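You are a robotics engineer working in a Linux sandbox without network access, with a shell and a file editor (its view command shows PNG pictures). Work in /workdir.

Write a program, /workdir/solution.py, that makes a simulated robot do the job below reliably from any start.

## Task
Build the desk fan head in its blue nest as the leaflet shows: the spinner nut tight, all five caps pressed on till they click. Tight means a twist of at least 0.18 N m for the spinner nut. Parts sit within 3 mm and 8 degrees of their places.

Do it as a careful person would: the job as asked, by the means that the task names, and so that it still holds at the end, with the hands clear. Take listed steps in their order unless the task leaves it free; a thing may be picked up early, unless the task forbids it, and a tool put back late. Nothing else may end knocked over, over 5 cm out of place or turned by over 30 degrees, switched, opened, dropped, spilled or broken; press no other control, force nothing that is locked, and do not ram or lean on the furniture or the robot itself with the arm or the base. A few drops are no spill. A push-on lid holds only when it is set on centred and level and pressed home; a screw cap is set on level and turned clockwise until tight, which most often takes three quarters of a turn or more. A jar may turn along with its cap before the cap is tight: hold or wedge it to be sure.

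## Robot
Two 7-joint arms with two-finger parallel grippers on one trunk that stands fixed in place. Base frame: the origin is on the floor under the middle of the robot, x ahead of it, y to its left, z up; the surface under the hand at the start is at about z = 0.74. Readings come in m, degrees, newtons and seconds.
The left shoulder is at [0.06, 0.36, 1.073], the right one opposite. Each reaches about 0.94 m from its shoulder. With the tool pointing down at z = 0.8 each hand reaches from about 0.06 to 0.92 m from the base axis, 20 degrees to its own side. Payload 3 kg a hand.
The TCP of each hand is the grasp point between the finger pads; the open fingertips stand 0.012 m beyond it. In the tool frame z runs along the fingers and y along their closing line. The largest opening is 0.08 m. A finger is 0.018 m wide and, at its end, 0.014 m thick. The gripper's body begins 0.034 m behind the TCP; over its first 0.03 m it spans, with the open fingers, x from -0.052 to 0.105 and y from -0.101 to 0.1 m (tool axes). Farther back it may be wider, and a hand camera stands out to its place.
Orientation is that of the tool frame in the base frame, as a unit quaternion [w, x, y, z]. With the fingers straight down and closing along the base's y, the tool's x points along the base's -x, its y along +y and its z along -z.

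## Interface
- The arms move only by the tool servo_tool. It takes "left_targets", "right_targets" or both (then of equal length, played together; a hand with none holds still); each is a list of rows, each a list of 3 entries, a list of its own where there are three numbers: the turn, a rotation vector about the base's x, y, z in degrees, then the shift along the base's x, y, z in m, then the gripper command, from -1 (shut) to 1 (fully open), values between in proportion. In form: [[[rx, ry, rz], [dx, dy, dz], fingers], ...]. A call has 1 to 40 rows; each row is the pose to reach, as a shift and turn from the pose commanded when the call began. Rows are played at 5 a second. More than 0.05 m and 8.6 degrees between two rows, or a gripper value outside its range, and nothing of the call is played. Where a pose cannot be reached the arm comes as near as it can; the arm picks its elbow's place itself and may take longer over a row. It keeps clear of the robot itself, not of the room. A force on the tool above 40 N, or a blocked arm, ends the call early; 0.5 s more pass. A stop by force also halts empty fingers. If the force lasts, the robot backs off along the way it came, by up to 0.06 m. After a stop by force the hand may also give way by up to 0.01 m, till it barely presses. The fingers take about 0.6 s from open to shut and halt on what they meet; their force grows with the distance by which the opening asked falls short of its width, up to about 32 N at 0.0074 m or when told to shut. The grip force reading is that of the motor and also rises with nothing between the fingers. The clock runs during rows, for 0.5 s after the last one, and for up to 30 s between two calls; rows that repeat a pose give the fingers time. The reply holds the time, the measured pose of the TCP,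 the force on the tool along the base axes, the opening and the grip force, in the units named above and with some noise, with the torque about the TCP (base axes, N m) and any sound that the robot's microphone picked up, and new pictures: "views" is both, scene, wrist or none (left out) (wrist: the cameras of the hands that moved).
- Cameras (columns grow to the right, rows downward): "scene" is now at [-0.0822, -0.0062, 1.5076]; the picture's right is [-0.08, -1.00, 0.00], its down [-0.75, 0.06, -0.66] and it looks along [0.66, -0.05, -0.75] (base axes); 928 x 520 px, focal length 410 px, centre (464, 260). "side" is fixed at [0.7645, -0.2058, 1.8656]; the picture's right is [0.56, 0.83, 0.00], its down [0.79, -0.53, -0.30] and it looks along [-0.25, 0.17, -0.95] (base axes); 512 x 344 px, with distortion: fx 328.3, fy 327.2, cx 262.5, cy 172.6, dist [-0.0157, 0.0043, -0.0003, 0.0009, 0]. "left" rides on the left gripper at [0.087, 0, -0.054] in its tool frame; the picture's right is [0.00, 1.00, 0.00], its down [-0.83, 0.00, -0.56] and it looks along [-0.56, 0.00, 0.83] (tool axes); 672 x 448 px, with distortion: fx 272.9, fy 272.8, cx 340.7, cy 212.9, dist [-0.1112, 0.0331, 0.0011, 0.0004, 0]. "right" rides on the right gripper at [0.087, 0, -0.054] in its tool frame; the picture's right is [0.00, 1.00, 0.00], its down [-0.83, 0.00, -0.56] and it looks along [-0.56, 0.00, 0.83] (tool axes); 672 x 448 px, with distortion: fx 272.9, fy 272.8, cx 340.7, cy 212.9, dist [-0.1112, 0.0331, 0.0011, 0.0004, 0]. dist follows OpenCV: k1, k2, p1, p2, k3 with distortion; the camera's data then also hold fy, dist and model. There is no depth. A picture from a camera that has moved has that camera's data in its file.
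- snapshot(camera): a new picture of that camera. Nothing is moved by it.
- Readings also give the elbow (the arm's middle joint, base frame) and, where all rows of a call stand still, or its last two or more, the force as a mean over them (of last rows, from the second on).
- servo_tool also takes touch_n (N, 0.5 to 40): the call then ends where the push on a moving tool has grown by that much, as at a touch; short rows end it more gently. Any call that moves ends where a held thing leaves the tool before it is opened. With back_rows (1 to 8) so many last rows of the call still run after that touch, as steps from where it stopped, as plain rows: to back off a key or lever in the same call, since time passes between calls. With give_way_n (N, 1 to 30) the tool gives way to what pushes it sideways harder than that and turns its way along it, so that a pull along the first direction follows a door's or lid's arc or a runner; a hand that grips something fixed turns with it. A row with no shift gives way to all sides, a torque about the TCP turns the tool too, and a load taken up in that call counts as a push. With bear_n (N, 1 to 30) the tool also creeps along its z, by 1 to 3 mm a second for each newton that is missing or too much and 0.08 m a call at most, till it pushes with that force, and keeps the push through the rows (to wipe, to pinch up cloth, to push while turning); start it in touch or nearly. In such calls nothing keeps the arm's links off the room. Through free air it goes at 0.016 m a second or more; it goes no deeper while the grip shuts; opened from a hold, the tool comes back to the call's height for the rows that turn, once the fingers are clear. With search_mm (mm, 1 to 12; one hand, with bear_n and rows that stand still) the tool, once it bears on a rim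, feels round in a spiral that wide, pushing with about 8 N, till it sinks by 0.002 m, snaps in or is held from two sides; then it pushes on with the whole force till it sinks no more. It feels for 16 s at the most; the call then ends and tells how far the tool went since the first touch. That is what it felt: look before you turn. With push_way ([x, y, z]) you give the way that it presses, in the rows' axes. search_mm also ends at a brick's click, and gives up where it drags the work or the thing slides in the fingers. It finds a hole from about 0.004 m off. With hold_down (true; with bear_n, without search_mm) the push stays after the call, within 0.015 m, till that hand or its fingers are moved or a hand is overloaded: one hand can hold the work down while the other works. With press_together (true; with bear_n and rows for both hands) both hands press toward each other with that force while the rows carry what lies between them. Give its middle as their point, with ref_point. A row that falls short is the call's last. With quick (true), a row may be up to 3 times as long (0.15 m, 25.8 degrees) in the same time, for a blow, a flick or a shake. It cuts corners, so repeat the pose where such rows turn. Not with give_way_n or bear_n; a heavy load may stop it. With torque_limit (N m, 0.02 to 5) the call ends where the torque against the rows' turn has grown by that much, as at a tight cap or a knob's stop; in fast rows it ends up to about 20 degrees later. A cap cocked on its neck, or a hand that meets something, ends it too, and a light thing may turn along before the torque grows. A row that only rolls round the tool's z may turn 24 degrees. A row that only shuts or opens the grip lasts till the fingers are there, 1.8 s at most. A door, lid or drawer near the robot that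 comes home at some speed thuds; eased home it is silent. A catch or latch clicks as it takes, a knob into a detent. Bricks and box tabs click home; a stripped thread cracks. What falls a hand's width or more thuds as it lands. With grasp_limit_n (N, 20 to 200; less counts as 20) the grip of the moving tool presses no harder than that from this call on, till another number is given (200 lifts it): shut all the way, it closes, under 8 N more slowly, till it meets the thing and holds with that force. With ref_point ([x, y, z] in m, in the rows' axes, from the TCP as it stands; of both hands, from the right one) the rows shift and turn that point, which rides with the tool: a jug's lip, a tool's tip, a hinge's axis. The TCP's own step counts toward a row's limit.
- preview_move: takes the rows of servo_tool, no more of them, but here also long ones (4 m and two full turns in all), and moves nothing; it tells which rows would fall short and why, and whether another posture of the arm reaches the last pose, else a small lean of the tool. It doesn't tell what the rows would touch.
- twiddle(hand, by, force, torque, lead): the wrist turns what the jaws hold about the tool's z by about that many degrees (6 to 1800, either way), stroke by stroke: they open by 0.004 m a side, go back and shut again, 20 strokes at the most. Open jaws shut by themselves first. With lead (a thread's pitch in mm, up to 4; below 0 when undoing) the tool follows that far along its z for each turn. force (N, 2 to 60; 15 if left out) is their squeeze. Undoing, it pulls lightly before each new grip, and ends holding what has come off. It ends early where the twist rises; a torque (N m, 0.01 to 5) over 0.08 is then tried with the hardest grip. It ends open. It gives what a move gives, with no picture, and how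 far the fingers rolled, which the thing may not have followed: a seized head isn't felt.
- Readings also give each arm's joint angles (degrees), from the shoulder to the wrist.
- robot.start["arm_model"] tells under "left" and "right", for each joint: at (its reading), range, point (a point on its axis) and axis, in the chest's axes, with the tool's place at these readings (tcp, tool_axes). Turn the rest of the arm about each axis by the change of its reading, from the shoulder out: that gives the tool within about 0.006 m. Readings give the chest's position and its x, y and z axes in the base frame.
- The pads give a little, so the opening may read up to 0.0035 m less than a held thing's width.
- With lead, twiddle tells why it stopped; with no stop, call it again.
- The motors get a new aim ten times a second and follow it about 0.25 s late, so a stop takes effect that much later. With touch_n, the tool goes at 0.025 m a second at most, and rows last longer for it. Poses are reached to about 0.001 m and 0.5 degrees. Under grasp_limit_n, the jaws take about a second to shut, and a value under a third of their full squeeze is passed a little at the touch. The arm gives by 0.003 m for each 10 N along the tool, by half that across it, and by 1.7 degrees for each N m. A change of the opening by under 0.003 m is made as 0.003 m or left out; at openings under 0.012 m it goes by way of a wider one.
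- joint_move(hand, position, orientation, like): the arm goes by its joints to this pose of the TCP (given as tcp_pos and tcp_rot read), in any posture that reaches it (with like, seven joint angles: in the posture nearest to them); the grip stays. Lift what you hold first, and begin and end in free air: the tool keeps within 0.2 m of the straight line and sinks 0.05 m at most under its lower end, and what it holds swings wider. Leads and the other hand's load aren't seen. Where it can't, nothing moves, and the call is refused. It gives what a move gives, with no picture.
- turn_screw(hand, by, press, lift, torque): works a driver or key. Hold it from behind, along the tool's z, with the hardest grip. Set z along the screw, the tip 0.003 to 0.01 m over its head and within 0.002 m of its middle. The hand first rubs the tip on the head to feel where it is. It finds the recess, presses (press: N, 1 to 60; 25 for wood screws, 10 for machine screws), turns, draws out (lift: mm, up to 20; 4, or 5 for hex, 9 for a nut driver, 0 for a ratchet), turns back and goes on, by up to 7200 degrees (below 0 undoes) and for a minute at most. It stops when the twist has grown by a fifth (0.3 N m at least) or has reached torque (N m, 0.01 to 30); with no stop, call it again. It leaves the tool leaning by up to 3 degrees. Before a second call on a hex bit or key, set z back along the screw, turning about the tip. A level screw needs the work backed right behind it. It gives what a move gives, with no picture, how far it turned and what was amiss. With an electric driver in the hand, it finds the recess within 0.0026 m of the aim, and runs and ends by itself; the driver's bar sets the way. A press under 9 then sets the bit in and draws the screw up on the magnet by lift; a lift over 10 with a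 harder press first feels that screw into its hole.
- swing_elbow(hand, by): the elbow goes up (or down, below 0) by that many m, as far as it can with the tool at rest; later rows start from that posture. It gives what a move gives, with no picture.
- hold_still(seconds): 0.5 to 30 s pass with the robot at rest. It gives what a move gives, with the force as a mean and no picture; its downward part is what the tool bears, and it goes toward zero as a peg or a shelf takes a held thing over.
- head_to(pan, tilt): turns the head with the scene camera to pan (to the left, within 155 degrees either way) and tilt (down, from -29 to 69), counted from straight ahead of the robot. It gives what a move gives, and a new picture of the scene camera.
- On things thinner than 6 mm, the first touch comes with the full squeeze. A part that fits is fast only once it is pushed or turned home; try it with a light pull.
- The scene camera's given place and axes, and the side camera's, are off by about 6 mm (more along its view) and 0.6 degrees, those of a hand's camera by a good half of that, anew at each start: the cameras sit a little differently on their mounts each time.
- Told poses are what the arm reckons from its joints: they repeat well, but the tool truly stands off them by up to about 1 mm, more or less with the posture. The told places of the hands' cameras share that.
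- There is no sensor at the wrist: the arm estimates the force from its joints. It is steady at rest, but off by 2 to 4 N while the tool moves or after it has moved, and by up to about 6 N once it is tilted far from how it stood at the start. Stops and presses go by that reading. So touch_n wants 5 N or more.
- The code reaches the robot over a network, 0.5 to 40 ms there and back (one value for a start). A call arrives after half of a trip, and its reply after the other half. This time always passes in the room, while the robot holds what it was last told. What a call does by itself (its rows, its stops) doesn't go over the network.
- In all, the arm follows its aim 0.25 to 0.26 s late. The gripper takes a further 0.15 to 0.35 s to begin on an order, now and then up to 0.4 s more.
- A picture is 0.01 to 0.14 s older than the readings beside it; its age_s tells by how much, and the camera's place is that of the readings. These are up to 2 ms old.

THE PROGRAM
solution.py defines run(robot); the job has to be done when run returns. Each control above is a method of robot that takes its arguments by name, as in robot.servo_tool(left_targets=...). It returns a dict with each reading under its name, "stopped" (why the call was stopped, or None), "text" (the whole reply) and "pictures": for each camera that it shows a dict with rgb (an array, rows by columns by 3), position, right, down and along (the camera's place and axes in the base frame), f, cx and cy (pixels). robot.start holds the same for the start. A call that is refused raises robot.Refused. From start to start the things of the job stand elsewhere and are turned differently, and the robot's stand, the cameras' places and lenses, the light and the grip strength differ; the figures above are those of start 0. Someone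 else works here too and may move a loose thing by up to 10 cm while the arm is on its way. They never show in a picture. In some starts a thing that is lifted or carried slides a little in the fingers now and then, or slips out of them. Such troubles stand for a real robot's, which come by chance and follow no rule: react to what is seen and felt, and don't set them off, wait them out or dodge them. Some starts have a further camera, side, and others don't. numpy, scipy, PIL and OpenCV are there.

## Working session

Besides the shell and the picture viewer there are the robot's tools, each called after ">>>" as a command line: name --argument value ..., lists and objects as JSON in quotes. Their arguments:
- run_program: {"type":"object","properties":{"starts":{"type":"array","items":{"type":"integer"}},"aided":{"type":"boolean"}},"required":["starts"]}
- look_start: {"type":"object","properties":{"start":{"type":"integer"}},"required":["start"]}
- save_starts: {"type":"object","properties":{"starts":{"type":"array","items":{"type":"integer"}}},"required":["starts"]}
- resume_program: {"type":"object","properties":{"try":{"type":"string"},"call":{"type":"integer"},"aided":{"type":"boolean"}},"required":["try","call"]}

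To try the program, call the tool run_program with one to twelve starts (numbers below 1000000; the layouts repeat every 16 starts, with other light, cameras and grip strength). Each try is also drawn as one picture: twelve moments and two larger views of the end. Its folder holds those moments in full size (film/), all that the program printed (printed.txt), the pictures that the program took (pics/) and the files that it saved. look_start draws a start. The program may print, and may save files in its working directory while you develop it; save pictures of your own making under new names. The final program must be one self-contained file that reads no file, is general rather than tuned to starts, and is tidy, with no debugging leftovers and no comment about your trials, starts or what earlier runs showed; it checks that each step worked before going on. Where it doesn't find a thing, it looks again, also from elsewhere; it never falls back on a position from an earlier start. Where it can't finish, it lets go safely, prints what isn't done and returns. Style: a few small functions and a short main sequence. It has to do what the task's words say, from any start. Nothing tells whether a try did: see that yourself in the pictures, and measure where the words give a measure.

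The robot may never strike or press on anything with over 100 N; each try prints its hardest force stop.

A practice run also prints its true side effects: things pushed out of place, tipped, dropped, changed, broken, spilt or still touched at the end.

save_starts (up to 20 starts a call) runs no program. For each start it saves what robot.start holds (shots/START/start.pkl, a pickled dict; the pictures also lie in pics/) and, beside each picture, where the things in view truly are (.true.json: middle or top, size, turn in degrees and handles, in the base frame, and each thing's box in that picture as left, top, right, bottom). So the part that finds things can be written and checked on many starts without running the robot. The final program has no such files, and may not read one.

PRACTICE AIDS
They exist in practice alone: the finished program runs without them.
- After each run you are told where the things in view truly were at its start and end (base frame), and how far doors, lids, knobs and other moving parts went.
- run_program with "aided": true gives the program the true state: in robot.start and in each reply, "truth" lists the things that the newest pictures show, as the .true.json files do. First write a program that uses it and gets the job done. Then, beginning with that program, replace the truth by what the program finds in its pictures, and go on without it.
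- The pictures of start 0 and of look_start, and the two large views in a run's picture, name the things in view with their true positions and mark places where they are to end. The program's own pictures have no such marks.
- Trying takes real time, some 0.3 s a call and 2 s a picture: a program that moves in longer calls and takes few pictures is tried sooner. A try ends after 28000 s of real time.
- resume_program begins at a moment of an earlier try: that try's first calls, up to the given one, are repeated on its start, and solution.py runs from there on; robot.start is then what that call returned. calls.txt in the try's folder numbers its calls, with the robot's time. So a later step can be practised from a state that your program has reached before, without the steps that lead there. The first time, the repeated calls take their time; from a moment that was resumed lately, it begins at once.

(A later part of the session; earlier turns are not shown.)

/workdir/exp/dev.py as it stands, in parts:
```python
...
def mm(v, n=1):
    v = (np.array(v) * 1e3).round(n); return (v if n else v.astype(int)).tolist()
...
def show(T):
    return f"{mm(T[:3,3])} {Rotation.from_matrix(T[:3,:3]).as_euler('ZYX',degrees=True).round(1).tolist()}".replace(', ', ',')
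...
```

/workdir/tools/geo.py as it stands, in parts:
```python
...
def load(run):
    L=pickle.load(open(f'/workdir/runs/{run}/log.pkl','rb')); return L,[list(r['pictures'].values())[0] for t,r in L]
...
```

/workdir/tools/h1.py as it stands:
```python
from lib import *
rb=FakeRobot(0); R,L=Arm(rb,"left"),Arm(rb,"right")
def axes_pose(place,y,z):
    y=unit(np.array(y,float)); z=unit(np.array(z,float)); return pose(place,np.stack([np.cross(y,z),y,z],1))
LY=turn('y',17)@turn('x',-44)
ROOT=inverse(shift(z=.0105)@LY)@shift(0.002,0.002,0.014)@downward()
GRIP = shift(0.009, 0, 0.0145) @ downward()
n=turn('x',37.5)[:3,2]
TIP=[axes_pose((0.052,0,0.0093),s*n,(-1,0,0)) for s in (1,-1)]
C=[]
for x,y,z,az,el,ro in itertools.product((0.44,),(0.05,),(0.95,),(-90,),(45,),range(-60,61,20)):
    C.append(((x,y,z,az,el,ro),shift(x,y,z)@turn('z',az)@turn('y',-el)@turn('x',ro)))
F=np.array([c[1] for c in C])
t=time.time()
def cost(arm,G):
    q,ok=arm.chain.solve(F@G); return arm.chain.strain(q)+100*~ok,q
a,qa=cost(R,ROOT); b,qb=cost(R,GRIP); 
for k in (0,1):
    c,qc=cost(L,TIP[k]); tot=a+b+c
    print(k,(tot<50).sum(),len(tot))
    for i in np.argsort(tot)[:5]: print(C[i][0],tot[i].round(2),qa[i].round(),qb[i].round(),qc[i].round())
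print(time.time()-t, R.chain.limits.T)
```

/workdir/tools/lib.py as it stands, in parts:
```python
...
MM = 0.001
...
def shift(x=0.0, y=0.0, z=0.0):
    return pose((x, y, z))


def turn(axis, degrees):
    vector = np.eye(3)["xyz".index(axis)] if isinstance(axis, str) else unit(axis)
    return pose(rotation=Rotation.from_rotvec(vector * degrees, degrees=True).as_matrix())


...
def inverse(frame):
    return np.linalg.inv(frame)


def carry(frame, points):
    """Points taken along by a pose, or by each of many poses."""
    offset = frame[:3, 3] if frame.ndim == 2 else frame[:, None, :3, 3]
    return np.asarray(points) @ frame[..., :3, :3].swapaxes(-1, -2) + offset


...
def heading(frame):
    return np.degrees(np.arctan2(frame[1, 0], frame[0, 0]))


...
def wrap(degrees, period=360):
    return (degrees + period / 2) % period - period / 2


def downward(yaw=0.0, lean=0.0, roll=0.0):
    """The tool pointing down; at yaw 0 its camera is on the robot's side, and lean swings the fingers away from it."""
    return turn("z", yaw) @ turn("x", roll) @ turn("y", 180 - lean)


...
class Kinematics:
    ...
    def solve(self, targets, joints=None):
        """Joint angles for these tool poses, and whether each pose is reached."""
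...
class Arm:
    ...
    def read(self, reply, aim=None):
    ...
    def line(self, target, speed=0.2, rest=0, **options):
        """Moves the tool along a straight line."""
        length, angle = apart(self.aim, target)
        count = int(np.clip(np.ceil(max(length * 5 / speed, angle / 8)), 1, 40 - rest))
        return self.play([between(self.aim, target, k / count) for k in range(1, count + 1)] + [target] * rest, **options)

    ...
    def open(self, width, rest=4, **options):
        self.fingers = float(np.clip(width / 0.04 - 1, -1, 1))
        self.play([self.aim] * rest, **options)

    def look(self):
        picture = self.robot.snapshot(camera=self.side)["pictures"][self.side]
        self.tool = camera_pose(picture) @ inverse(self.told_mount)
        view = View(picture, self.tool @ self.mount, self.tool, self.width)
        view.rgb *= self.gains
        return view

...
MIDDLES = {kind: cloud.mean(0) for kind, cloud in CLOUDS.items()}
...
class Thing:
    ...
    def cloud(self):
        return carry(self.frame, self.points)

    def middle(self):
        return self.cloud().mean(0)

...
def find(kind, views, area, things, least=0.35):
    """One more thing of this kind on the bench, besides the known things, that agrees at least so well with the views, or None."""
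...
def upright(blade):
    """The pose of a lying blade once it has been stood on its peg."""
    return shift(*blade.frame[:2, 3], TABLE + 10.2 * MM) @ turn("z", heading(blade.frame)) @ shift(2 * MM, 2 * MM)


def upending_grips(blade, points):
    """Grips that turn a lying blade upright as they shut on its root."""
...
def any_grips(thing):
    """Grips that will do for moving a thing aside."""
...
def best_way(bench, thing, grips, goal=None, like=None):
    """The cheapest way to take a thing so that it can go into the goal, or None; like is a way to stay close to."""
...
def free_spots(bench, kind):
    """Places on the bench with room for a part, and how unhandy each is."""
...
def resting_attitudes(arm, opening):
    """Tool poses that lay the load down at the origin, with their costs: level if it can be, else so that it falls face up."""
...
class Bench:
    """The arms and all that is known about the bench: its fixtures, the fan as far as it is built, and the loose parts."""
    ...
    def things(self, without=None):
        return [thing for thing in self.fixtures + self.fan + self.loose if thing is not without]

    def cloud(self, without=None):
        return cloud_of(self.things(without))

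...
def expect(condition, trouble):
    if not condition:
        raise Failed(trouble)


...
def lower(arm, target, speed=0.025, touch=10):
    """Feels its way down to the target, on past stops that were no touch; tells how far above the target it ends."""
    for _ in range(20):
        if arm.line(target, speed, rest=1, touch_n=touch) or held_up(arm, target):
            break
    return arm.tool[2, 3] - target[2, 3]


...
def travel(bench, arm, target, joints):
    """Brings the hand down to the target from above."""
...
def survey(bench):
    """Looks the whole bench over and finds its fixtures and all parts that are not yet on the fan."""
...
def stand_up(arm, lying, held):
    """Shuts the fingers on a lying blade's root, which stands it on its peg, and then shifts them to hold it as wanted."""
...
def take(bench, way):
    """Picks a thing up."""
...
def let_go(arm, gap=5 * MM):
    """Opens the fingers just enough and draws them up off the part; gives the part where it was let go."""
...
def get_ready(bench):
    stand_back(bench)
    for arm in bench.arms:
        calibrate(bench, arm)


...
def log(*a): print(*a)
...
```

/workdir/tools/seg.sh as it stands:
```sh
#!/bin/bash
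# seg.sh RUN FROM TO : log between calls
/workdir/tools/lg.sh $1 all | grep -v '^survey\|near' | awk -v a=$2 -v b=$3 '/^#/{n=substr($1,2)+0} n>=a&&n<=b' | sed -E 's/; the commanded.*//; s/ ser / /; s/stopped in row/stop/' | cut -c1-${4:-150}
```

```bash
cd /workdir && ls runs | tail -25; cat tools/lg.sh; cat tools/sub.py; sed -n '/development tools/,$p' tools/lib.py | head -80; cat tools/offline_tail.py | head -90
```

```text
046_start55
047_start55
048_start55
049_start55
050_start55
051_start56
051_start57
051_start58
051_start59
051_start60
051_start61
051_start62
051_start63
052_start64
052_start65
052_start66
052_start67
052_start68
052_start69
052_start70
052_start71
052_start72
052_start73
052_start74
052_start75
#!/bin/bash
# compact log of a run: lg.sh RUN [all]
f=$(ls -d /workdir/runs/$1*/ | head -1)log.txt
if [ -n "$2" ]; then sed -E 's/  #/#/; s/ +$//; s/, /,/g; s/the force on the tool changed by as much as was asked.*/TOUCH/' $f | grep -v '^   cand'; else grep -v '^  #' $f | grep -v '^   cand' | sed 's/, /,/g'; fi
def sub(f,a,b,n=1):
    f='/workdir/src/'+f if not f.startswith('/') else f
    import glob; f=glob.glob(f+'*')[0]
    s=open(f).read(); assert a in s,(f,a); open(f,'w').write(s.replace(a,b) if n==0 else s.replace(a,b,n))

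import pickle, glob, time
np.set_printoptions(suppress=True, linewidth=200)
def log(*a): print(*a)
def keep(*a): pass
def mm(v, n=1):
    v = (np.array(v) * 1e3).round(n); return (v if n else v.astype(int)).tolist()
def show(T):
    return f"{mm(T[:3,3])} {Rotation.from_matrix(T[:3,:3]).as_euler('ZYX',degrees=True).round(1).tolist()}".replace(', ', ',')
class LazyView(View):
    def __getattr__(self, name):
        if name != 'rgb': raise AttributeError(name)
        self.rgb = cv2.imread(shot_files(self.folder)[self.call])[..., ::-1].astype(np.float32) * np.float32(self.gains); return self.rgb
_FOLDER = [None]
import functools, re
@functools.cache
def shot_files(folder):
    calls = [int(m) for m in re.findall(r'^  #(\d+) (?:\w+ [lr] |\w+ REF)', open(folder + '/log.txt').read(), re.M)]
    total = re.findall(r'calls (\d+) t', open(folder + '/log.txt').read())
    shots = sorted(set(range(1, (int(total[-1]) if total else max(calls)) + 1)) - set(calls))
    files = sorted((f for f in glob.glob(folder + '/pics/*.png') if '/000_' not in f), key=lambda f: int(f.split('/')[-1].split('_')[0]))
    return dict(zip(shots[::-1], files[::-1]))
def finger_screen(v): return finger_shape(v.width), v.tool
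def unpack(t):
    if isinstance(t, dict) and t.get('_view') == 2:
        v = LazyView.__new__(LazyView); v.__dict__.update(t); v.folder = _FOLDER[0]; v.screens = [finger_screen(v)]; return v
    if isinstance(t, dict) and '_view' in t:
        v = View.__new__(View); v.__dict__.update(t); v.rgb = t['rgb'].astype(np.float32); v.centre = np.where(np.abs(v.centre - [340.7, 212.9]) < 0.01, v.centre - 0.5, v.centre); v.screens = [finger_screen(v)]; return v
    if isinstance(t, (list, tuple)): return [unpack(x) for x in t]
    return t
def store(run, tags=None):
    f = glob.glob(f'/workdir/runs/{run}store.pkl' if run.endswith('/') else f'/workdir/runs/{run}*/store.pkl')[0]
    _FOLDER[0] = f[:-10]
    return [unpack(s) for s in pickle.load(open(f, 'rb')) if tags is None or s[0] in tags]
def save(name, im): cv2.imwrite('/workdir/tmp/' + name, np.ascontiguousarray(np.clip(im, 0, 255).astype(np.uint8)[..., ::-1]))
def mont(ims, name, cols=2):
    ims = list(ims)
    while len(ims) % cols: ims.append(np.zeros_like(ims[0]))
    save(name, np.vstack([np.hstack(ims[k:k + cols]) for k in range(0, len(ims), cols)]))
def zoom(view, centre, half, k, marks=(), grid=0, gamma=1):
    hx, hy = (half, half) if np.isscalar(half) else half
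    x0, y0 = int(centre[0] - hx), int(centre[1] - hy)
    M = np.array([[k, 0, -k * x0 + (k - 1) / 2], [0, k, -k * y0 + (k - 1) / 2]], float)
    im = np.clip(cv2.warpAffine(view.rgb, M, (int(2 * hx * k), int(2 * hy * k)), flags=cv2.INTER_CUBIC), 0, 255)
    im = (255 * (im / 255) ** gamma).astype(np.uint8)
    for uv, col in marks:
        for p in np.reshape(uv, (-1, 2)) @ M[:, :2].T + M[:, 2]:
            if np.all(np.abs(p) < 1e4): cv2.circle(im, (int(p[0] * 16), int(p[1] * 16)), 12, col, -1, cv2.LINE_AA, 4)
    if grid:
        for x in range(-(-x0 // grid) * grid, int(x0 + 2 * hx), grid):
            X = int((x - x0 + .5) * k); cv2.line(im, (X, 0), (X, 8), (255, 0, 255)); cv2.putText(im, str(x), (X - 10, 20), 0, .35, (255, 0, 255))
        for y in range(-(-y0 // grid) * grid, int(y0 + 2 * hy), grid):
            Y = int((y - y0 + .5) * k); cv2.line(im, (0, Y), (8, Y), (255, 0, 255)); cv2.putText(im, str(y), (10, Y + 4), 0, .35, (255, 0, 255))
    return im
class FakeRobot:
    def __init__(self, s): self.start = pickle.load(open(f'/workdir/shots/{s}/start.pkl', 'rb'))
def overlay(view, items, half=70, k=4, centre=None, screens=(), gamma=1, grid=0):
    marks = []
    for shape, T in items:
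        ch, px, ac, ol, w = edge_marks(view, shape, T, screens)
        marks += [(px[ol], (0, 255, 0)), (px[~ol], (0, 200, 255))]
    if centre is None: centre = np.concatenate([m[0] for m in marks]).mean(0)
    return zoom(view, centre, half, k, marks, grid, gamma)
class StoredRobot:
    def __init__(self, run):
        self.start = [e[1] for e in pickle.load(open(glob.glob(f'/workdir/runs/{run}*/store.pkl')[0], 'rb')) if e[0] == 'start'][-1]
def bench_at(run, call=10 ** 6):
    S = pickle.load(open(glob.glob(f'/workdir/runs/{run}*/store.pkl')[0], 'rb'))
    _, n, fix, fan, loose, area, cams = [e for e in S if e[0] == 'state' and e[1] <= call][-1]
    b = Bench(StoredRobot(run)); b.area = area
    b.fixtures, b.fan, b.loose = ([Thing(*t) for t in x] for x in (fix, fan, loose))
    for a, (m, g) in zip(b.arms, cams): a.mount, a.gains = m, g
    return b
```

```bash
cd /workdir && tools/seg.sh 052_69 725 810 170
```

```text
ls: cannot access '/workdir/runs/052_69*/': No such file or directory
```

```bash
cd /workdir && tools/seg.sh 052_start69 700 812 150 | grep -v "ser\|joi" | tail -75
```

```text
  see blade [-1.2,0.2,1.2] [0.2,0.6,-1.0] 0.84 0.87 3 [597.3,114.5,762.6] [-0.1,2.6,-0.2]
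      true [0.3,0.6,0.9] tilt 2 3
#723 r t1228 p[608.5,114.4,823.4] F[0.8,-0.7,-1.6] w20.3
#724 r t1229 p[606.9,114.6,824.9] F[0.0,-0.3,-1.7] w20.3
#725 r t1232 p[606.8,114.7,779.8] F[-1.2,-0.7,-1.0] w20.3 {'touch_n': 7}
#726 r t1235 p[606.9,114.7,779.9] F[-1.1,-0.5,-1.4] w11.5 {'grasp_limit_n': 20}
#727 r t1236 p[606.9,114.7,779.9] F[-1.1,-0.5,-1.5] w11.2 {'grasp_limit_n': 200}
  shut 11.2 [9.2,13.7]
#728 r t1237 p[606.8,114.5,794.2] F[-0.5,0.1,-1.9] w11.2
#729 r t1238 p[607.0,114.5,831.8] F[-0.8,-0.8,-2.1] w11.2
#730 r t1239 p[675.4,114.6,832.9] F[-1.2,0.3,-2.0] w11.2
#731 r t1241 p[675.0,114.5,989.2] F[-0.6,-1.0,-2.7] w11.2
  load blade [0.6,-0.1,0.3] [-0.0,0.2,-0.2] 0.6 w 11.2 tcp [8.2,0.0,17.4] [-179.7,0.1,179.9]
      true [-0.5,0.8,0.8] tilt 2 3
#734 r t1244 p[778.7,-133.3,930.0] F[-1.5,-0.4,-1.1] w11.2
#735 r t1246 p[778.8,-133.1,895.2] F[-0.8,-0.1,-1.9] w11.2 {'touch_n': 10}
#736 r t1248 p[810.3,-198.2,904.9] F[0.1,-1.0,-0.8] w11.2
#738 r t1250 p[778.2,-133.6,895.2] F[0.1,-0.5,-1.9] w11.2
#739 r t1251 p[823.7,-125.1,905.2] F[-1.1,-0.9,-2.2] w11.2
#741 r t1252 p[778.5,-133.6,895.5] F[0.7,-0.5,-0.8] w11.2
  load blade [0.0,-0.0,-0.1] [-0.1,-0.1,-0.1] 0.57 w 11.2 tcp [8.2,0.0,17.5] [-179.6,0.1,179.8]
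      true [-0.2,0.5,1.1] tilt 1 0
  base hub [0.5,-0.9,-0.4] [-0.7,0.0,-0.0] 0.74 3 1.6
#743 r t1254 p[778.4,-134.6,895.5] F[0.7,-0.6,-1.2] w11.2
#744 r t1261 p[778.9,-134.8,835.6] F[-1.2,-1.5,2.4] w11.2 {'touch_n': 6}
  sink 0.4 [0.6,0.0]
#745 r t1263 p[778.1,-134.7,833.6] F[-0.7,-0.8,-1.3] w16.1
#746 r t1264 p[778.1,-134.7,845.9] F[-0.6,-1.1,-2.8] w16.1
#747 r t1265 p[778.2,-135.0,875.4] F[-1.0,-0.1,-0.7] w16.1
  seated blade [0.1,-0.1,-0.1] [-0.0,2.0,-0.3] 0.8
      true [-0.9,1.0,1.6] tilt 2 2
--- call 748 t 1265
TAKE blade left 1.3 <lambda> rack [548.2,34.3,754.2] [96.6,0.0,180.0]
#749 l t1267 p[299.8,599.8,1049.9] F[-0.4,-0.8,2.3] w32.2
#750 r t1268 p[778.4,-134.8,890.5] F[-1.4,-0.8,-1.4] w16.1
#751 r t1269 p[778.2,-134.7,990.1] F[-0.4,-0.8,-1.6] w16.1
#754 l t1277 p[548.2,34.8,930.6] F[0.4,-2.3,2.1] w32.2
#755 l t1283 p[548.1,34.8,799.7] F[-1.0,-1.1,2.0] w32.2 {'touch_n': 10}
#756 l t1285 p[515.7,-29.1,809.0] F[0.5,-0.9,1.4] w32.2
#758 l t1287 p[548.6,33.7,798.8] F[1.0,-2.1,1.7] w32.2
#759 l t1288 p[594.5,-20.7,809.3] F[-0.1,1.9,1.5] w32.2
#761 l t1290 p[548.0,34.1,798.9] F[1.1,-0.8,0.8] w32.2
  see blade [0.3,-1.0,0.7] [0.2,-0.1,-0.1] 0.74 0.69 3 [545.3,40.4,749.4] [-83.1,16.9,-43.8]
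      true [-1.5,-0.1,-0.3] tilt 47 46
#763 l t1291 p[548.1,34.0,798.9] F[1.1,-0.8,0.9] w32.2
#764 l t1292 p[548.0,34.1,798.9] F[1.1,-0.9,0.8] w32.2
#765 l t1295 p[548.2,33.2,754.5] F[0.0,-2.2,3.9] w32.2 {'touch_n': 7}
#766 l t1298 p[548.0,33.2,754.7] F[-0.2,-2.2,3.4] w15.0 {'grasp_limit_n': 20}
#767 l t1299 p[548.0,33.2,754.7] F[-0.1,-2.2,3.4] w15.0 {'grasp_limit_n': 200}
  shut 15.0 [10.0,13.0]
FAILED the fingers did not get hold of the blade
#768 l t1301 p[548.0,33.2,754.7] F[0.0,-2.2,3.3] w25.2
#769 l t1302 p[548.1,33.3,769.3] F[0.5,-1.8,-1.0] w25.2
#770 l t1304 p[547.9,33.3,990.0] F[0.7,-3.0,2.3] w25.2
--- call 791 t 1332
TAKE blade left 1.7 <lambda> rack [549.9,24.9,754.2] [57.4,0.0,180.0]
#792 l t1344 p[300.2,599.9,1049.8] F[-1.5,-1.6,0.6] w32.2
#795 l t1354 p[550.2,25.4,930.1] F[1.3,-1.9,3.5] w32.2
#796 l t1360 p[549.8,25.0,799.0] F[0.8,-1.2,1.7] w32.2 {'touch_n': 10}
#797 l t1362 p[483.8,-3.3,809.2] F[1.9,-2.3,1.1] w32.2
#799 l t1363 p[549.7,24.7,799.6] F[0.4,-1.6,-1.1] w32.2
#800 l t1365 p[551.0,-47.5,809.1] F[0.2,0.1,0.5] w32.2
#802 l t1366 p[550.3,25.5,799.4] F[0.4,-0.6,1.7] w32.2
  see blade [0.8,-0.3,-0.3] [0.4,0.2,-0.1] 0.78 0.72 3 [551.2,31.5,749.5] [-122.5,17.1,-44.1]
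      true [-1.3,-0.0,-0.2] tilt 47 47
#804 l t1368 p[550.1,25.2,799.3] F[0.3,-0.7,1.8] w32.2
#805 l t1368 p[549.1,24.1,799.3] F[1.6,-0.2,2.5] w32.2
#806 l t1371 p[549.4,25.0,754.8] F[1.9,-1.4,1.8] w32.2 {'touch_n': 7}
#807 l t1375 p[549.2,24.9,753.8] F[1.2,-1.4,2.4] w0.0 {'grasp_limit_n': 20} heard: thud,thud,thud,thud
#808 l t1376 p[549.2,24.9,753.8] F[1.2,-1.5,2.5] w0.0 {'grasp_limit_n': 200}
  shut 0.0 [10.0,13.0]
FAILED the fingers did not get hold of the blade
#809 l t1378 p[549.2,24.9,753.8] F[1.1,-1.4,2.4] w10.1
#810 l t1379 p[549.2,25.0,769.5] F[1.0,-1.9,1.8] w10.1
#811 l t1381 p[548.6,24.6,989.4] F[1.5,-2.3,2.1] w10.1
```

```bash
cd /workdir && cat > tools/s9.py <<'E'
import re,glob,sys,numpy as np
rows=[]
for pre in sys.argv[1:]:
  for f in sorted(glob.glob(f'runs/{pre}*/log.txt')):
    T=open(f).read().split('--- call ')
    for seg in T[1:]:
        m=re.search(r'TAKE blade (\w+) [\d.]+ <lambda> rack',seg)
        if not m: continue
        s=re.search(r'see blade \S+ \S+ ([\d.]+) ([\d.]+) \d (\S+) (\S+)\n(?:      true (\[.*?\]))?',seg)
        sh=re.search(r'shut ([\d.]+)',seg)
        if not sh: continue
        pre_=seg[:sh.start()]
        calls=re.findall(r'#(\d+) ser . t\d+ p(\[.*?\]) F(\[.*?\]) w([\d.]+) (.*)',pre_)
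        i=[k for k,c in enumerate(calls) if 'grasp_limit' in c[4]][0]
        p0,p1=eval(calls[i-1][1]),eval(calls[i][1]); 
        j=max(k for k,c in enumerate(calls[:i]) if eval(c[1])[2]>790)
        F=np.array(eval(calls[i-1][2]))-eval(calls[j][2])
        pos,ang=eval(s[3]),eval(s[4]); a=np.radians(ang[0]); R=np.array([[np.cos(a),-np.sin(a)],[np.sin(a),np.cos(a)]])
        rel=(np.array(p0[:2])-pos[:2])@R
        tyaw=float(re.search(r'TAKE.*\] \[([-\d.]+)',seg)[1])
        ok=10<float(sh[1])<13
        rows.append((ok,f.split('/')[1][1:].replace('start',''),calls[i][0],m[1][0],round((tyaw-ang[0])%360),sh[1],rel.round(1).tolist(),p0[2],p1[2],round(F[2],1),pos[2],ang[1:],s[5], 'H' if 'heard' in calls[i][4] else ''))
print(len(rows), sum(r[0] for r in rows))
for r in rows:
    if not r[0]: print(*r[1:])
for side in 'lr':
    g=[r for r in rows if r[0] and r[3]==side]
    A=np.array([[*r[6],r[7],r[8],r[9],r[10],*r[11],*(eval(r[12]) if r[12] else [np.nan]*3)] for r in g])
    A[np.abs(A[:,-3:]).max(1)>6,-3:]=np.nan
    np.set_printoptions(suppress=True,linewidth=200,precision=1)
    print(side,len(g),sum(abs(r[4]-180)<20 for r in g)); print(np.nanpercentile(A,[0,10,50,90,100],axis=0))
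E
python3 tools/s9.py 045 051 052
```

```text
134 121
45_48 569 r 180 14.1 [6.9, 1.5] 754.2 754.4 0.6 750.3 [17.4, -44.1] [0.3, 0.1, -0.3] 
45_53 594 r 180 0.3 [7.3, 1.9] 754.7 753.7 1.2 749.0 [16.8, -44.0] [-0.9, -0.6, 0.0] 
45_55 563 l 180 14.5 [7.3, 1.8] 754.7 754.7 1.3 750.4 [17.3, -44.5] [-0.0, 0.8, 0.0] 
51_59 205 l 180 15.6 [7.0, 2.7] 754.6 754.7 0.3 749.8 [17.1, -44.3] [-0.7, 0.1, -0.2] 
51_62 277 l 179 14.0 [7.2, 2.1] 754.4 754.5 0.1 749.5 [17.1, -44.2] [-0.1, -0.3, 0.1] 
51_63 131 l 180 6.2 [6.8, 2.0] 754.4 754.9 -0.3 750.3 [17.4, -44.0] [-0.6, 1.0, 0.2] 
52_66 350 r 180 14.6 [7.1, 1.8] 754.6 755.0 2.0 750.0 [17.1, -44.3] [-1.0, 0.7, 0.1] 
52_66 392 l 181 4.2 [7.2, 1.7] 754.3 754.6 2.6 750.5 [16.6, -45.0] [-0.4, 0.9, -0.5] 
52_69 766 l 180 15.0 [7.5, 2.0] 754.5 754.7 3.1 749.4 [16.9, -43.8] [-1.5, -0.1, -0.3] 
52_69 807 l 180 0.0 [6.4, 2.0] 754.8 753.8 -0.7 749.5 [17.1, -44.1] [-1.3, -0.0, -0.2] H
52_72 473 l 180 14.3 [7.4, 1.8] 754.6 754.5 2.9 749.8 [17.0, -43.5] [-0.9, -0.0, -0.4] 
52_73 354 l 179 0.0 [7.0, 2.0] 754.6 754.6 -0.9 749.7 [17.4, -44.3] [-0.1, -0.1, 0.1] 
52_75 299 l 0 14.0 [7.0, 1.6] 754.3 754.5 0.9 749.9 [16.8, -44.0] [0.4, 0.4, 0.1] 
l 87 83
[[  6.5   1.3 753.9 753.9  -2.6 749.   16.5 -44.7  -2.   -0.7  -1.7]
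 [  6.7   1.7 754.1 754.1  -0.9 749.4  16.8 -44.5  -1.3  -0.4  -0.8]
 [  7.    2.  754.3 754.4   0.5 749.8  17.1 -44.2  -0.7   0.   -0.2]
 [  7.3   2.3 754.7 754.7   2.  750.4  17.3 -43.8   0.2   0.5   0.3]
 [  7.7   2.7 755.2 755.3   3.3 751.6  17.7 -43.6   0.7   0.9   0.7]]
r 34 33
[[  6.5   1.5 753.6 753.3  -1.3 748.7  14.2 -44.8  -1.4  -0.8  -1.5]
 [  6.7   1.6 753.9 753.9  -1.  749.1  16.8 -44.6  -1.   -0.4  -0.8]
 [  7.    2.  754.3 754.4   0.4 749.8  17.1 -44.3  -0.6   0.1  -0.1]
 [  7.3   2.3 754.7 754.6   1.8 750.5  17.4 -44.    0.2   0.5   0.8]
 [  7.5   2.7 756.3 756.3   3.2 750.9  17.6 -42.6   1.3   0.9   1.2]]
```

```bash
cd /workdir && grep -l -i "upend\|upright\|stand" exp/*.py; ls -la exp | awk '{print $5,$8,$9}' | sort -k2 | tail -14; cat exp/g2a.py exp/h1.py | head -80; cat build.sh
```

```text
exp/dev.py
exp/f1.py
exp/f2.py
exp/f3.py
exp/f4.py
exp/g2.py
2424 11:44 e9.py
796 12:27 e10.py
1042 12:35 e11.py
2088 13:25 f1.py
1153 14:24 f2.py
2103 15:27 f3.py
3174 15:39 f4.py
285 16:06 f5.py
4096 21:15 ..
1735 21:47 g1.py
121 21:47 g1a.py
1736 22:15 g2.py
279 22:15 g2a.py
4965 22:48 dev.py
def experiment(robot):
    b = restore(robot, '035_start25', 848, 25)
    caps = [t for t in b.loose if t.kind == 'stud cap'] + [t for t in b.loose if t.kind == 'centre cap']
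    for t, n in zip(caps, (1, 2, 1, 2, 2)): wrong(b, t, n)
    right_all(b, ('stud cap', 'centre cap'))
def press_variant(b, arm, top, out, lean, off, forces=(12, 15, 18, 22, 26), way=0):
    hover = arm.aim
    R = turn(np.cross((0, 0, 1), out), lean) @ downward(heading(hover) + 180)
    tool = shift(*top + out * off * MM) @ R @ shift(z=-11.5 * MM)
    arm.line(aloft(tool, hover[2, 3]), 0.03, rest=1)
    lower(arm, shift(z=-4 * MM) @ tool, 0.015, 6)
    for f in forces:
        if not arm.snapped:
            arm.play([arm.aim] * 8, bear_n=f, push_way=(np.array([0, 0, -1.]) - out * np.tan(np.radians(way))).tolist())
    log('VARIANT', lean, off, way, arm.snapped)
    arm.line(aloft(arm.aim, hover[2, 3]), 0.05, rest=2); arm.aim = arm.tool
    return arm.snapped
def setup(robot):
    b = restore(robot, '045_start55', 1019, 0); arm = b.arms[1]
    top = np.r_[arm.tool[:2, 3] + (-0.5 * MM, 0), TABLE + 124 * MM]; out = np.r_[unit(top[:2] - b.fan[0].frame[:2, 3]), 0]
    arm.open(0, 5)
    return b, arm, top, out
#!/bin/bash
# ./build.sh exp/dev.py : development build ; ./build.sh : final build
cd /workdir
if [ -n "$1" ]; then cat src/*.py "$@" > solution.py; else cat src/*.py | grep -v '# dev$' > solution.py; fi
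cat src/*.py > tools/lib.py
cat tools/offline_tail.py >> tools/lib.py
python3 -c "import ast;ast.parse(open('solution.py').read())"
python3 -m pyflakes solution.py 2>/dev/null | head
```

```bash
cd /workdir && cat exp/f3.py exp/f4.py | cut -c1-200; python3 -c "import mujoco" 
```

```text
def rolled(t, roll, lean, x, gap, opening):
    centre = carry(t.frame, (x * MM, 0, 7 * MM))
    T = shift(*centre) @ turn('z', heading(t.frame)) @ turn('y', lean) @ turn('x', -roll) @ downward()
    return T @ shift(z=-(gap * MM - fingertips(T, opening)) / -T[2, 2])
def experiment(robot):
    b = restore(robot, '031_start24', 39, 24); A = b.arms[0]
    t = min((t for t in b.loose if t.kind == 'blade'), key=lambda t: -t.frame[1, 3]); b.loose.remove(t); mid = t.middle(); home = np.array([0.5, 0.44, 0.75])
    variants = [(15, 0, 5, 1.5), (20, 0, 5, 1.5), (25, 0, 5, 1.5), (20, 12, 5, 1.5), (25, 12, 5, 1.5), (20, 0, 5, 3)]
    H = shift(*mid[:2], 0.80) @ downward(heading(t.frame)); travel(b, A, H, A.chain.solve(H)[0]); yaw0 = heading(t.frame); yaw = yaw0
    for trial in range(36):
        var = variants[trial % 6]; op = 25 * MM
        A.open(op, 1); H = shift(*mid[:2], 0.80) @ downward(yaw0); A.line(H @ shift(-0.06, 0.035), rest=1); vs = [A.look()]; A.line(H, rest=1); vs.append(A.look())
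        t = find('blade', vs, mid[:2, None] + (-0.05, 0.05), [])
        if not upending_grips(t, np.zeros((1, 3))):
            log('odd', show(t.frame)); b.loose.append(t); move(b, best_way(b, t, any_grips(t))); t = b.loose.pop(); mid = t.middle(); continue
        G = rolled(t, *var, op)
        q, ok = A.chain.solve(G)
        if apart(A.tool, G)[1] > 80: travel(b, A, shift(z=0.04) @ G, q)
        A.line(shift(z=0.03) @ G); short = lower(A, G, touch=7); mid = t.middle()
        try:
            shut_on(A, 'blade', t.frame, ROOT_WIDTHS); find_root(A)
            log('T', var, mm(short), mm(A.width), show(inverse(A.load.frame) @ A.tool))
            F = A.tool @ A.load.frame; T = A.aim; A.line(shift(z=0.01) @ T)
            D = shift(*home[:2]) @ turn('z', wrap(yaw0 - heading(F))) @ shift(*-carry(F, BLADE_MIDDLE)[:2]); A.line(D @ shift(z=0.01) @ T); A.line(D @ shift(z=0.001) @ T, 0.03); mid = home.copy()
        except Failed:
            log('T', var, mm(short), mm(A.width), 'FAIL', A.text.split('\n')[-1][:60])
        A.load = None; A.open(0.025, 5); A.line(shift(z=0.03) @ A.aim)
def gentle(A, widths, **o):
    A.fingers = -1.0
    rows = [[[0, 0, 0], [0, 0, 0], w / 40 - 1] for w in widths]
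    return A.call(A.robot.servo_tool, A.aim, left_targets=rows, **o)
def experiment(robot):
    b = restore(robot, '031_start24', 39, 24); A = b.arms[0]
    t = min((t for t in b.loose if t.kind == 'blade'), key=lambda t: -t.frame[1, 3]); b.loose.remove(t); mid = t.middle(); home = np.array([0.5, 0.44, 0.75])
    variants = ['base', 'gradual', 'limit', 'high']
    H = shift(*mid[:2], 0.80) @ downward(heading(t.frame)); travel(b, A, H, A.chain.solve(H)[0]); yaw0 = heading(t.frame); trial = 0; odd = 0
    while trial < 56 and odd < 25:
        var = variants[trial % 4]; op = 32 * MM
        A.open(op, 1); H = shift(*mid[:2], 0.80) @ downward(yaw0); A.line(H @ shift(-0.06, 0.035), rest=1); vs = [A.look()]; A.line(H, rest=1); vs.append(A.look())
        t = find('blade', vs, mid[:2, None] + (-0.06, 0.06), b.things())
        try:
            if t is None:
                known = list(b.loose); survey(b); t = max((t for t in b.loose if t.kind == 'blade'), key=lambda t: min(np.linalg.norm(t.middle() - k.middle()) for k in known)); b.loose.remove(t); log(
                mid = t.middle(); H = shift(*mid[:2], 0.80) @ downward(yaw0); travel(b, A, H, A.chain.solve(H)[0]); continue
            if not upending_grips(t, b.cloud()) or abs(wrap(heading(t.frame) - yaw0)) > 100:
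                odd += 1; log('odd', show(t.frame)); b.loose.append(t); w = best_way(b, t, any_grips(t)); take(b, w, any_grips, None)
                tool = resting_attitudes(A, A.width + 0.01)[0][1]; tool = shift(*home[:2]) @ turn('z', yaw0 - heading(tool @ A.load.frame)) @ tool
                travel(b, A, shift(z=0.05) @ tool, A.chain.solve(tool)[0]); lower(A, tool, touch=6); mid = let_go(A, 0.01).middle()
                H = shift(*mid[:2], 0.80) @ downward(yaw0); travel(b, A, H, A.chain.solve(H)[0]); continue
        except Failed as e:
            log('odd fail', e); A.load = None; b.loose = [x for x in b.loose if x is not t]; continue
        trial += 1
        G = shift(z=1.5 * MM * (var == 'high')) @ t.frame @ upending_grips(t, b.cloud())[0].tool
        A.line(shift(z=0.03) @ G); short = lower(A, G, touch=7); mid = t.middle()
        try:
            if var == 'gradual': gentle(A, [26, 26, 23, 23, 20, 20, 20, 17, 17, 17, 14, 14, 14, 11, 11, 11])
            if var == 'limit': gentle(A, [0] * 10, grasp_limit_n=20)
            w1 = A.width; stop = 'stopped' in A.text
            shut_on(A, 'blade', t.frame, ROOT_WIDTHS); find_root(A)
            log('T', var, mm(w1), stop, mm(A.width), show(inverse(A.load.frame)))
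            F = A.tool @ A.load.frame; T = A.aim; A.line(shift(z=0.01) @ T)
            D = shift(*home[:2]) @ turn('z', wrap(yaw0 - heading(F))) @ shift(*-carry(F, BLADE_MIDDLE)[:2]); A.line(D @ shift(z=0.01) @ T); A.line(D @ shift(z=0.001) @ T, 0.03); mid = home.copy()
        except Failed:
            log('T', var, mm(w1), stop, mm(A.width), 'FAIL', 'stopped' in A.text)
        A.load = None; A.fingers = 0.025 / 0.04 - 1; A.play([A.aim] * 5, grasp_limit_n=200); A.line(shift(z=0.03) @ A.aim)
```

```bash
cd /workdir && cat > exp/i1.py <<'E'
VARIANTS = [(2, 4), (4.5, 4), (7, 4), (9, 4)]
TRIALS = 64
def experiment(robot):
    b = Bench(robot); get_ready(b); survey(b); A = b.arms[0]
    spots, costs = free_spots(b, 'ring'); home = np.r_[spots[np.linalg.norm(spots - (0.62, 0.42), axis=1).argmin()], 0.75]; log('home', home)
    t = min((t for t in b.loose if t.kind == 'blade'), key=lambda t: np.linalg.norm(t.middle() - home)); b.loose.remove(t); mid = t.middle()
    yaw0 = wrap(heading(t.frame), 180); H = shift(*mid[:2], 0.82) @ downward(yaw0); travel(b, A, H, A.chain.solve(H)[0]); trial = odd = 0
    while trial < TRIALS and odd < 25:
        var = VARIANTS[trial % len(VARIANTS)]
        A.open(32 * MM, 1); H = shift(*mid[:2], 0.81) @ downward(yaw0); A.line(H @ shift(-0.06, 0.035), rest=1); vs = [A.look()]; A.line(H, rest=1); vs.append(A.look())
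        t = find('blade', vs, mid[:2, None] + (-0.06, 0.06), b.things())
        try:
            if t is None:
                odd += 3; known = list(b.loose); survey(b); t = max((t for t in b.loose if t.kind == 'blade'), key=lambda t: min(np.linalg.norm(t.middle() - k.middle()) for k in known)); b.loose.remove(t); log('lost', show(t.frame))
                mid = t.middle(); H = shift(*mid[:2], 0.82) @ downward(yaw0); travel(b, A, H, A.chain.solve(H)[0]); continue
            if not upending_grips(t, b.cloud()) or abs(wrap(heading(t.frame) - yaw0)) > 80 or trial + odd == 0:
                odd += 1; log('odd', show(t.frame)); b.loose.append(t); arms, b.arms = b.arms, [A]; w = best_way(b, t, any_grips(t)); b.arms = arms; expect(w, 'no way'); take(b, w)
                tool = resting_attitudes(A, A.width + 0.01)[0][1]; tool = shift(*home[:2]) @ turn('z', yaw0 - heading(tool @ A.load.frame)) @ tool
                travel(b, A, shift(z=0.05) @ tool, A.chain.solve(tool)[0]); lower(A, tool, touch=6); mid = let_go(A, 0.01).middle()
                H = shift(*mid[:2], 0.81) @ downward(yaw0); travel(b, A, H, A.chain.solve(H)[0]); continue
        except Failed as e:
            log('odd fail', e); A.load = None; b.loose = [x for x in b.loose if x is not t]; continue
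        trial += 1
        grip = upending_grips(t, b.cloud())[0]
        G = upright(t) @ shift((var[0] - 2) * MM, (var[2:] or [0])[0] * MM, var[1] * MM) @ downward()
        A.line(shift(z=0.03) @ G, 0.1, rest=1); short = lower(A, G, touch=7); mid = t.middle()
        try:
            stand_up(A, t, grip.held)
            log('T', var, mm(A.width), show(inverse(A.load.frame)))
            F = A.tool @ A.load.frame; T = A.aim
            D = shift(*home[:2]) @ turn('z', wrap(yaw0 - heading(F))) @ shift(*-carry(F, MIDDLES['blade'])[:2]); A.line(shift(z=0.006) @ T); A.line(D @ shift(z=0.002) @ T, 0.05, rest=1); mid = home.copy()
        except Failed:
            log('T', var, mm(A.width), 'FAIL')
        A.load = None; A.open(0.025, 5); A.line(shift(z=0.03) @ A.aim)
E
./build.sh exp/dev.py exp/i1.py
```

```text
(no output)
```

>>> run_program --starts '[64,70]' --aided true

```text
start 64: the program ran to its end; ended at 1606 s after 1279 calls; force stops 1, the hardest at 40 N; side effects: none; picture: runs/053_start64/film.png
truly, at the start (base frame, m): spacer ring middle [0.434, -0.072, 0.744], turned -28.0 degrees; impeller hub middle [0.46, -0.312, 0.746], turned 11.0 degrees; fan blade middle [0.483, 0.357, 0.752], turned -51.0 degrees; fan blade middle [0.471, 0.265, 0.769], turned 0.0 degrees; fan blade middle [0.471, 0.215, 0.769], turned 0.0 degrees; fan blade middle [0.471, 0.165, 0.769], turned 0.0 degrees; fan blade middle [0.471, 0.115, 0.769], turned 0.0 degrees; fan blade middle [0.512, -0.211, 0.748], turned 132.0 degrees; clamp disc middle [0.484, -0.549, 0.744], turned -75.0 degrees; rim ring middle [0.705, 0.139, 0.755], turned -102.0 degrees; wire front guard middle [0.685, -0.282, 0.759], turned 89.0 degrees; spinner nut middle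 [0.468, -0.382, 0.748], turned -65.0 degrees; stud cap middle [0.548, 0.099, 0.747], turned -74.0 degrees; stud cap middle [0.404, -0.192, 0.747], turned 44.0 degrees; stud cap middle [0.484, -0.1, 0.747], turned 122.0 degrees; stud cap middle [0.56, -0.311, 0.747], turned 62.0 degrees
truly, at the end (base frame, m): spacer ring middle [0.434, -0.072, 0.744], turned -28.0 degrees; impeller hub middle [0.46, -0.312, 0.746], turned 11.0 degrees; fan blade middle [0.627, 0.429, 0.748], turned -45.0 degrees; fan blade middle [0.471, 0.265, 0.769], turned 0.0 degrees; fan blade middle [0.471, 0.215, 0.769], turned 0.0 degrees; fan blade middle [0.471, 0.165, 0.769], turned 0.0 degrees; fan blade middle [0.471, 0.115, 0.769], turned 0.0 degrees; fan blade middle [0.512, -0.211, 0.748], turned 132.0 degrees; clamp disc middle [0.484, -0.549, 0.744], turned -75.0 degrees; rim ring middle [0.705, 0.139, 0.755], turned -102.0 degrees; wire front guard middle [0.685, -0.282, 0.759], turned 89.0 degrees; spinner nut middle [0.468, -0.382, 0.748], turned -65.0 degrees; stud cap middle [0.548, 0.099, 0.747], turned -74.0 degrees; stud cap middle [0.404, -0.192, 0.747], turned 44.0 degrees; stud cap middle [0.484, -0.1, 0.747], turned 122.0 degrees; stud cap middle [0.56, -0.311, 0.747], turned 62.0 degrees

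start 70: the program ran to its end; ended at 1588 s after 1225 calls; force stops 0; side effects: none; picture: runs/053_start70/film.png
truly, at the start (base frame, m): spacer ring middle [0.798, 0.057, 0.744], turned 112.0 degrees; impeller hub middle [0.474, -0.122, 0.746], turned -5.0 degrees; fan blade middle [0.472, 0.348, 0.754], turned -103.0 degrees; fan blade middle [0.538, 0.284, 0.757], turned -37.0 degrees; fan blade middle [0.513, 0.488, 0.748], turned 117.0 degrees; fan blade middle [0.521, 0.216, 0.769], turned 0.0 degrees; fan blade middle [0.521, 0.166, 0.769], turned 0.0 degrees; fan blade middle [0.506, 0.082, 0.75], turned -10.0 degrees; clamp disc middle [0.519, -0.327, 0.744], turned -114.0 degrees; rim ring middle [0.747, 0.298, 0.755], turned 78.0 degrees; wire front guard middle [0.741, -0.304, 0.759], turned -82.0 degrees; spinner nut middle [0.768, -0.146, 0.748], turned -153.0 degrees; stud cap middle [0.549, -0.132, 0.747], turned 48.0 degrees; stud cap middle [0.588, -0.314, 0.747], turned -123.0 degrees; stud cap middle [0.453, 0.176, 0.747], turned -8.0 degrees; stud cap middle [0.676, -0.182, 0.747], turned -44.0 degrees
truly, at the end (base frame, m): spacer ring middle [0.798, 0.057, 0.744], turned 112.0 degrees; impeller hub middle [0.474, -0.122, 0.746], turned -5.0 degrees; fan blade middle [0.472, 0.348, 0.754], turned -103.0 degrees; fan blade middle [0.538, 0.284, 0.757], turned -37.0 degrees; fan blade middle [0.646, 0.481, 0.748], turned -56.0 degrees; fan blade middle [0.521, 0.216, 0.769], turned 0.0 degrees; fan blade middle [0.521, 0.166, 0.769], turned 0.0 degrees; fan blade middle [0.506, 0.082, 0.75], turned -10.0 degrees; clamp disc middle [0.519, -0.327, 0.744], turned -114.0 degrees; rim ring middle [0.747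, 0.298, 0.755], turned 78.0 degrees; wire front guard middle [0.741, -0.304, 0.759], turned -82.0 degrees; spinner nut middle [0.768, -0.146, 0.748], turned -153.0 degrees; stud cap middle [0.549, -0.132, 0.747], turned 48.0 degrees; stud cap middle [0.588, -0.314, 0.747], turned -123.0 degrees; stud cap middle [0.453, 0.176, 0.747], turned -8.0 degrees; stud cap middle [0.676, -0.182, 0.747], turned -44.0 degrees
```

```bash
cd /workdir; cat > tools/s10.py <<'E'
import re,glob,sys,numpy as np,collections
np.set_printoptions(suppress=True,linewidth=200,precision=1)
D=collections.defaultdict(list)
for pre in sys.argv[1:]:
  for f in sorted(glob.glob(f'runs/{pre}*/log.txt')):
    s=open(f).read(); print(f, s.count('\nodd'), s.count('\nlost'))
    for m in re.finditer(r'^T (\(.*?\)) ([\d.]+) (.*)',s,re.M): D[m[1]].append((float(m[2]),m[3]))
for k,v in D.items():
    ok=np.array([sum((eval(x) for x in r.split()),[]) for w,r in v if r!='FAIL'])
    print(k,len(v),'fails',[w for w,r in v if r=='FAIL'],'x',np.percentile(ok[:,0],[0,50,100]),'z',np.percentile(ok[:,2],[0,50,100]),'pitch',np.percentile(ok[:,4],[0,10,50,90,100]))
E
python3 tools/s10.py 053
```

```text
runs/053_start64/log.txt 1 0
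runs/053_start70/log.txt 2 0
(2, 4) 32 fails [0.0, 15.5, 14.6, 0.0, 15.2, 14.9, 14.9] x [-4.3 -1.6  0.3] z [ 3.8 12.  13.3] pitch [ 4.7  5.3  6.9 11.5 16.4]
(4.5, 4) 32 fails [15.2, 14.6, 14.6, 8.7] x [-4.5 -0.2  6.7] z [ 7.5 12.4 13.5] pitch [ 0.3  4.3  5.6  9.  12.5]
(7, 4) 32 fails [14.3] x [-1.   2.5  6.7] z [10.1 12.3 14. ] pitch [1.7 4.2 5.9 7.6 9. ]
(9, 4) 32 fails [8.7] x [1.1 5.5 8.5] z [10.3 12.7 13.9] pitch [ 3.2  3.6  5.8  8.  10.8]
```

```bash
cd /workdir && cat runs/053_start*/log.txt | grep '^  load\|^T' | sed -E 's/.*tcp //' | awk '/^T/{print $2,$3,a,b,$5=="FAIL"?"FAIL":""; a="";b="";next} {a=b;b=$0}' | sort -s -k1,1 | grep '^(7\|^(9' | sed -E 's/\[[-0-9.]+,([-0-9.]+),[-0-9.]+\]( |$)/@\1 /4;s/\[[-0-9.]+,([-0-9.]+),[-0-9.]+\]( |$)/@\1 /2' | paste - - | column -t
```

```text
bash: column: command not found
```

```bash
cd /workdir && cat > tools/s11.py <<'E'
import re,glob,sys,numpy as np,collections
np.set_printoptions(suppress=True,linewidth=200,precision=1)
D=collections.defaultdict(list)
for pre in sys.argv[1:]:
  for f in sorted(glob.glob(f'runs/{pre}*/log.txt')):
    L=[]
    for l in open(f):
        if l.startswith('  load'): a=sum((eval(x) for x in l.split('tcp ')[1].split()),[]); L.append([a[0],a[2],a[4]])
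        if l.startswith('T '):
            if 'FAIL' not in l: D[l[2:l.index(')')+1]].append(L[-2]+L[-1])
            L=[]
for k,v in D.items(): print(k); print(np.percentile(v,[0,10,50,90,100],axis=0))
E
python3 tools/s11.py 053
```

```text
(2, 4)
[[-8.1  1.5  3.1 -4.3  3.8  4.7]
 [-2.1  1.9  4.1 -3.3  8.8  5.3]
 [-0.9  3.   6.1 -1.6 12.   6.9]
 [ 1.1  4.1  7.5 -0.1 12.7 11.5]
 [ 2.5  4.6  9.   0.3 13.3 16.4]]
(4.5, 4)
[[-5.2  1.5 -0.8 -4.5  7.5  0.3]
 [-0.1  2.1  3.9 -3.  10.3  4.3]
 [ 2.2  3.3  6.1 -0.2 12.4  5.6]
 [ 4.8  4.   7.4  3.9 13.2  9. ]
 [ 6.2  4.4  8.9  6.7 13.5 12.5]]
(7, 4)
[[ 0.6  1.7  4.  -1.  10.1  1.7]
 [ 3.1  2.7  5.3  0.2 11.3  4.2]
 [ 5.   3.4  6.5  2.5 12.3  5.9]
 [ 6.1  4.3  7.2  5.3 13.4  7.6]
 [ 6.6  4.9  8.2  6.7 14.   9. ]]
(9, 4)
[[ 1.1  1.8  4.1  1.1 10.3  3.2]
 [ 4.9  2.8  5.4  2.3 11.6  3.6]
 [ 6.7  3.5  6.8  5.5 12.7  5.8]
 [ 7.9  4.4  7.7  7.9 13.6  8. ]
 [ 8.4  4.6  9.8  8.5 13.9 10.8]]
```

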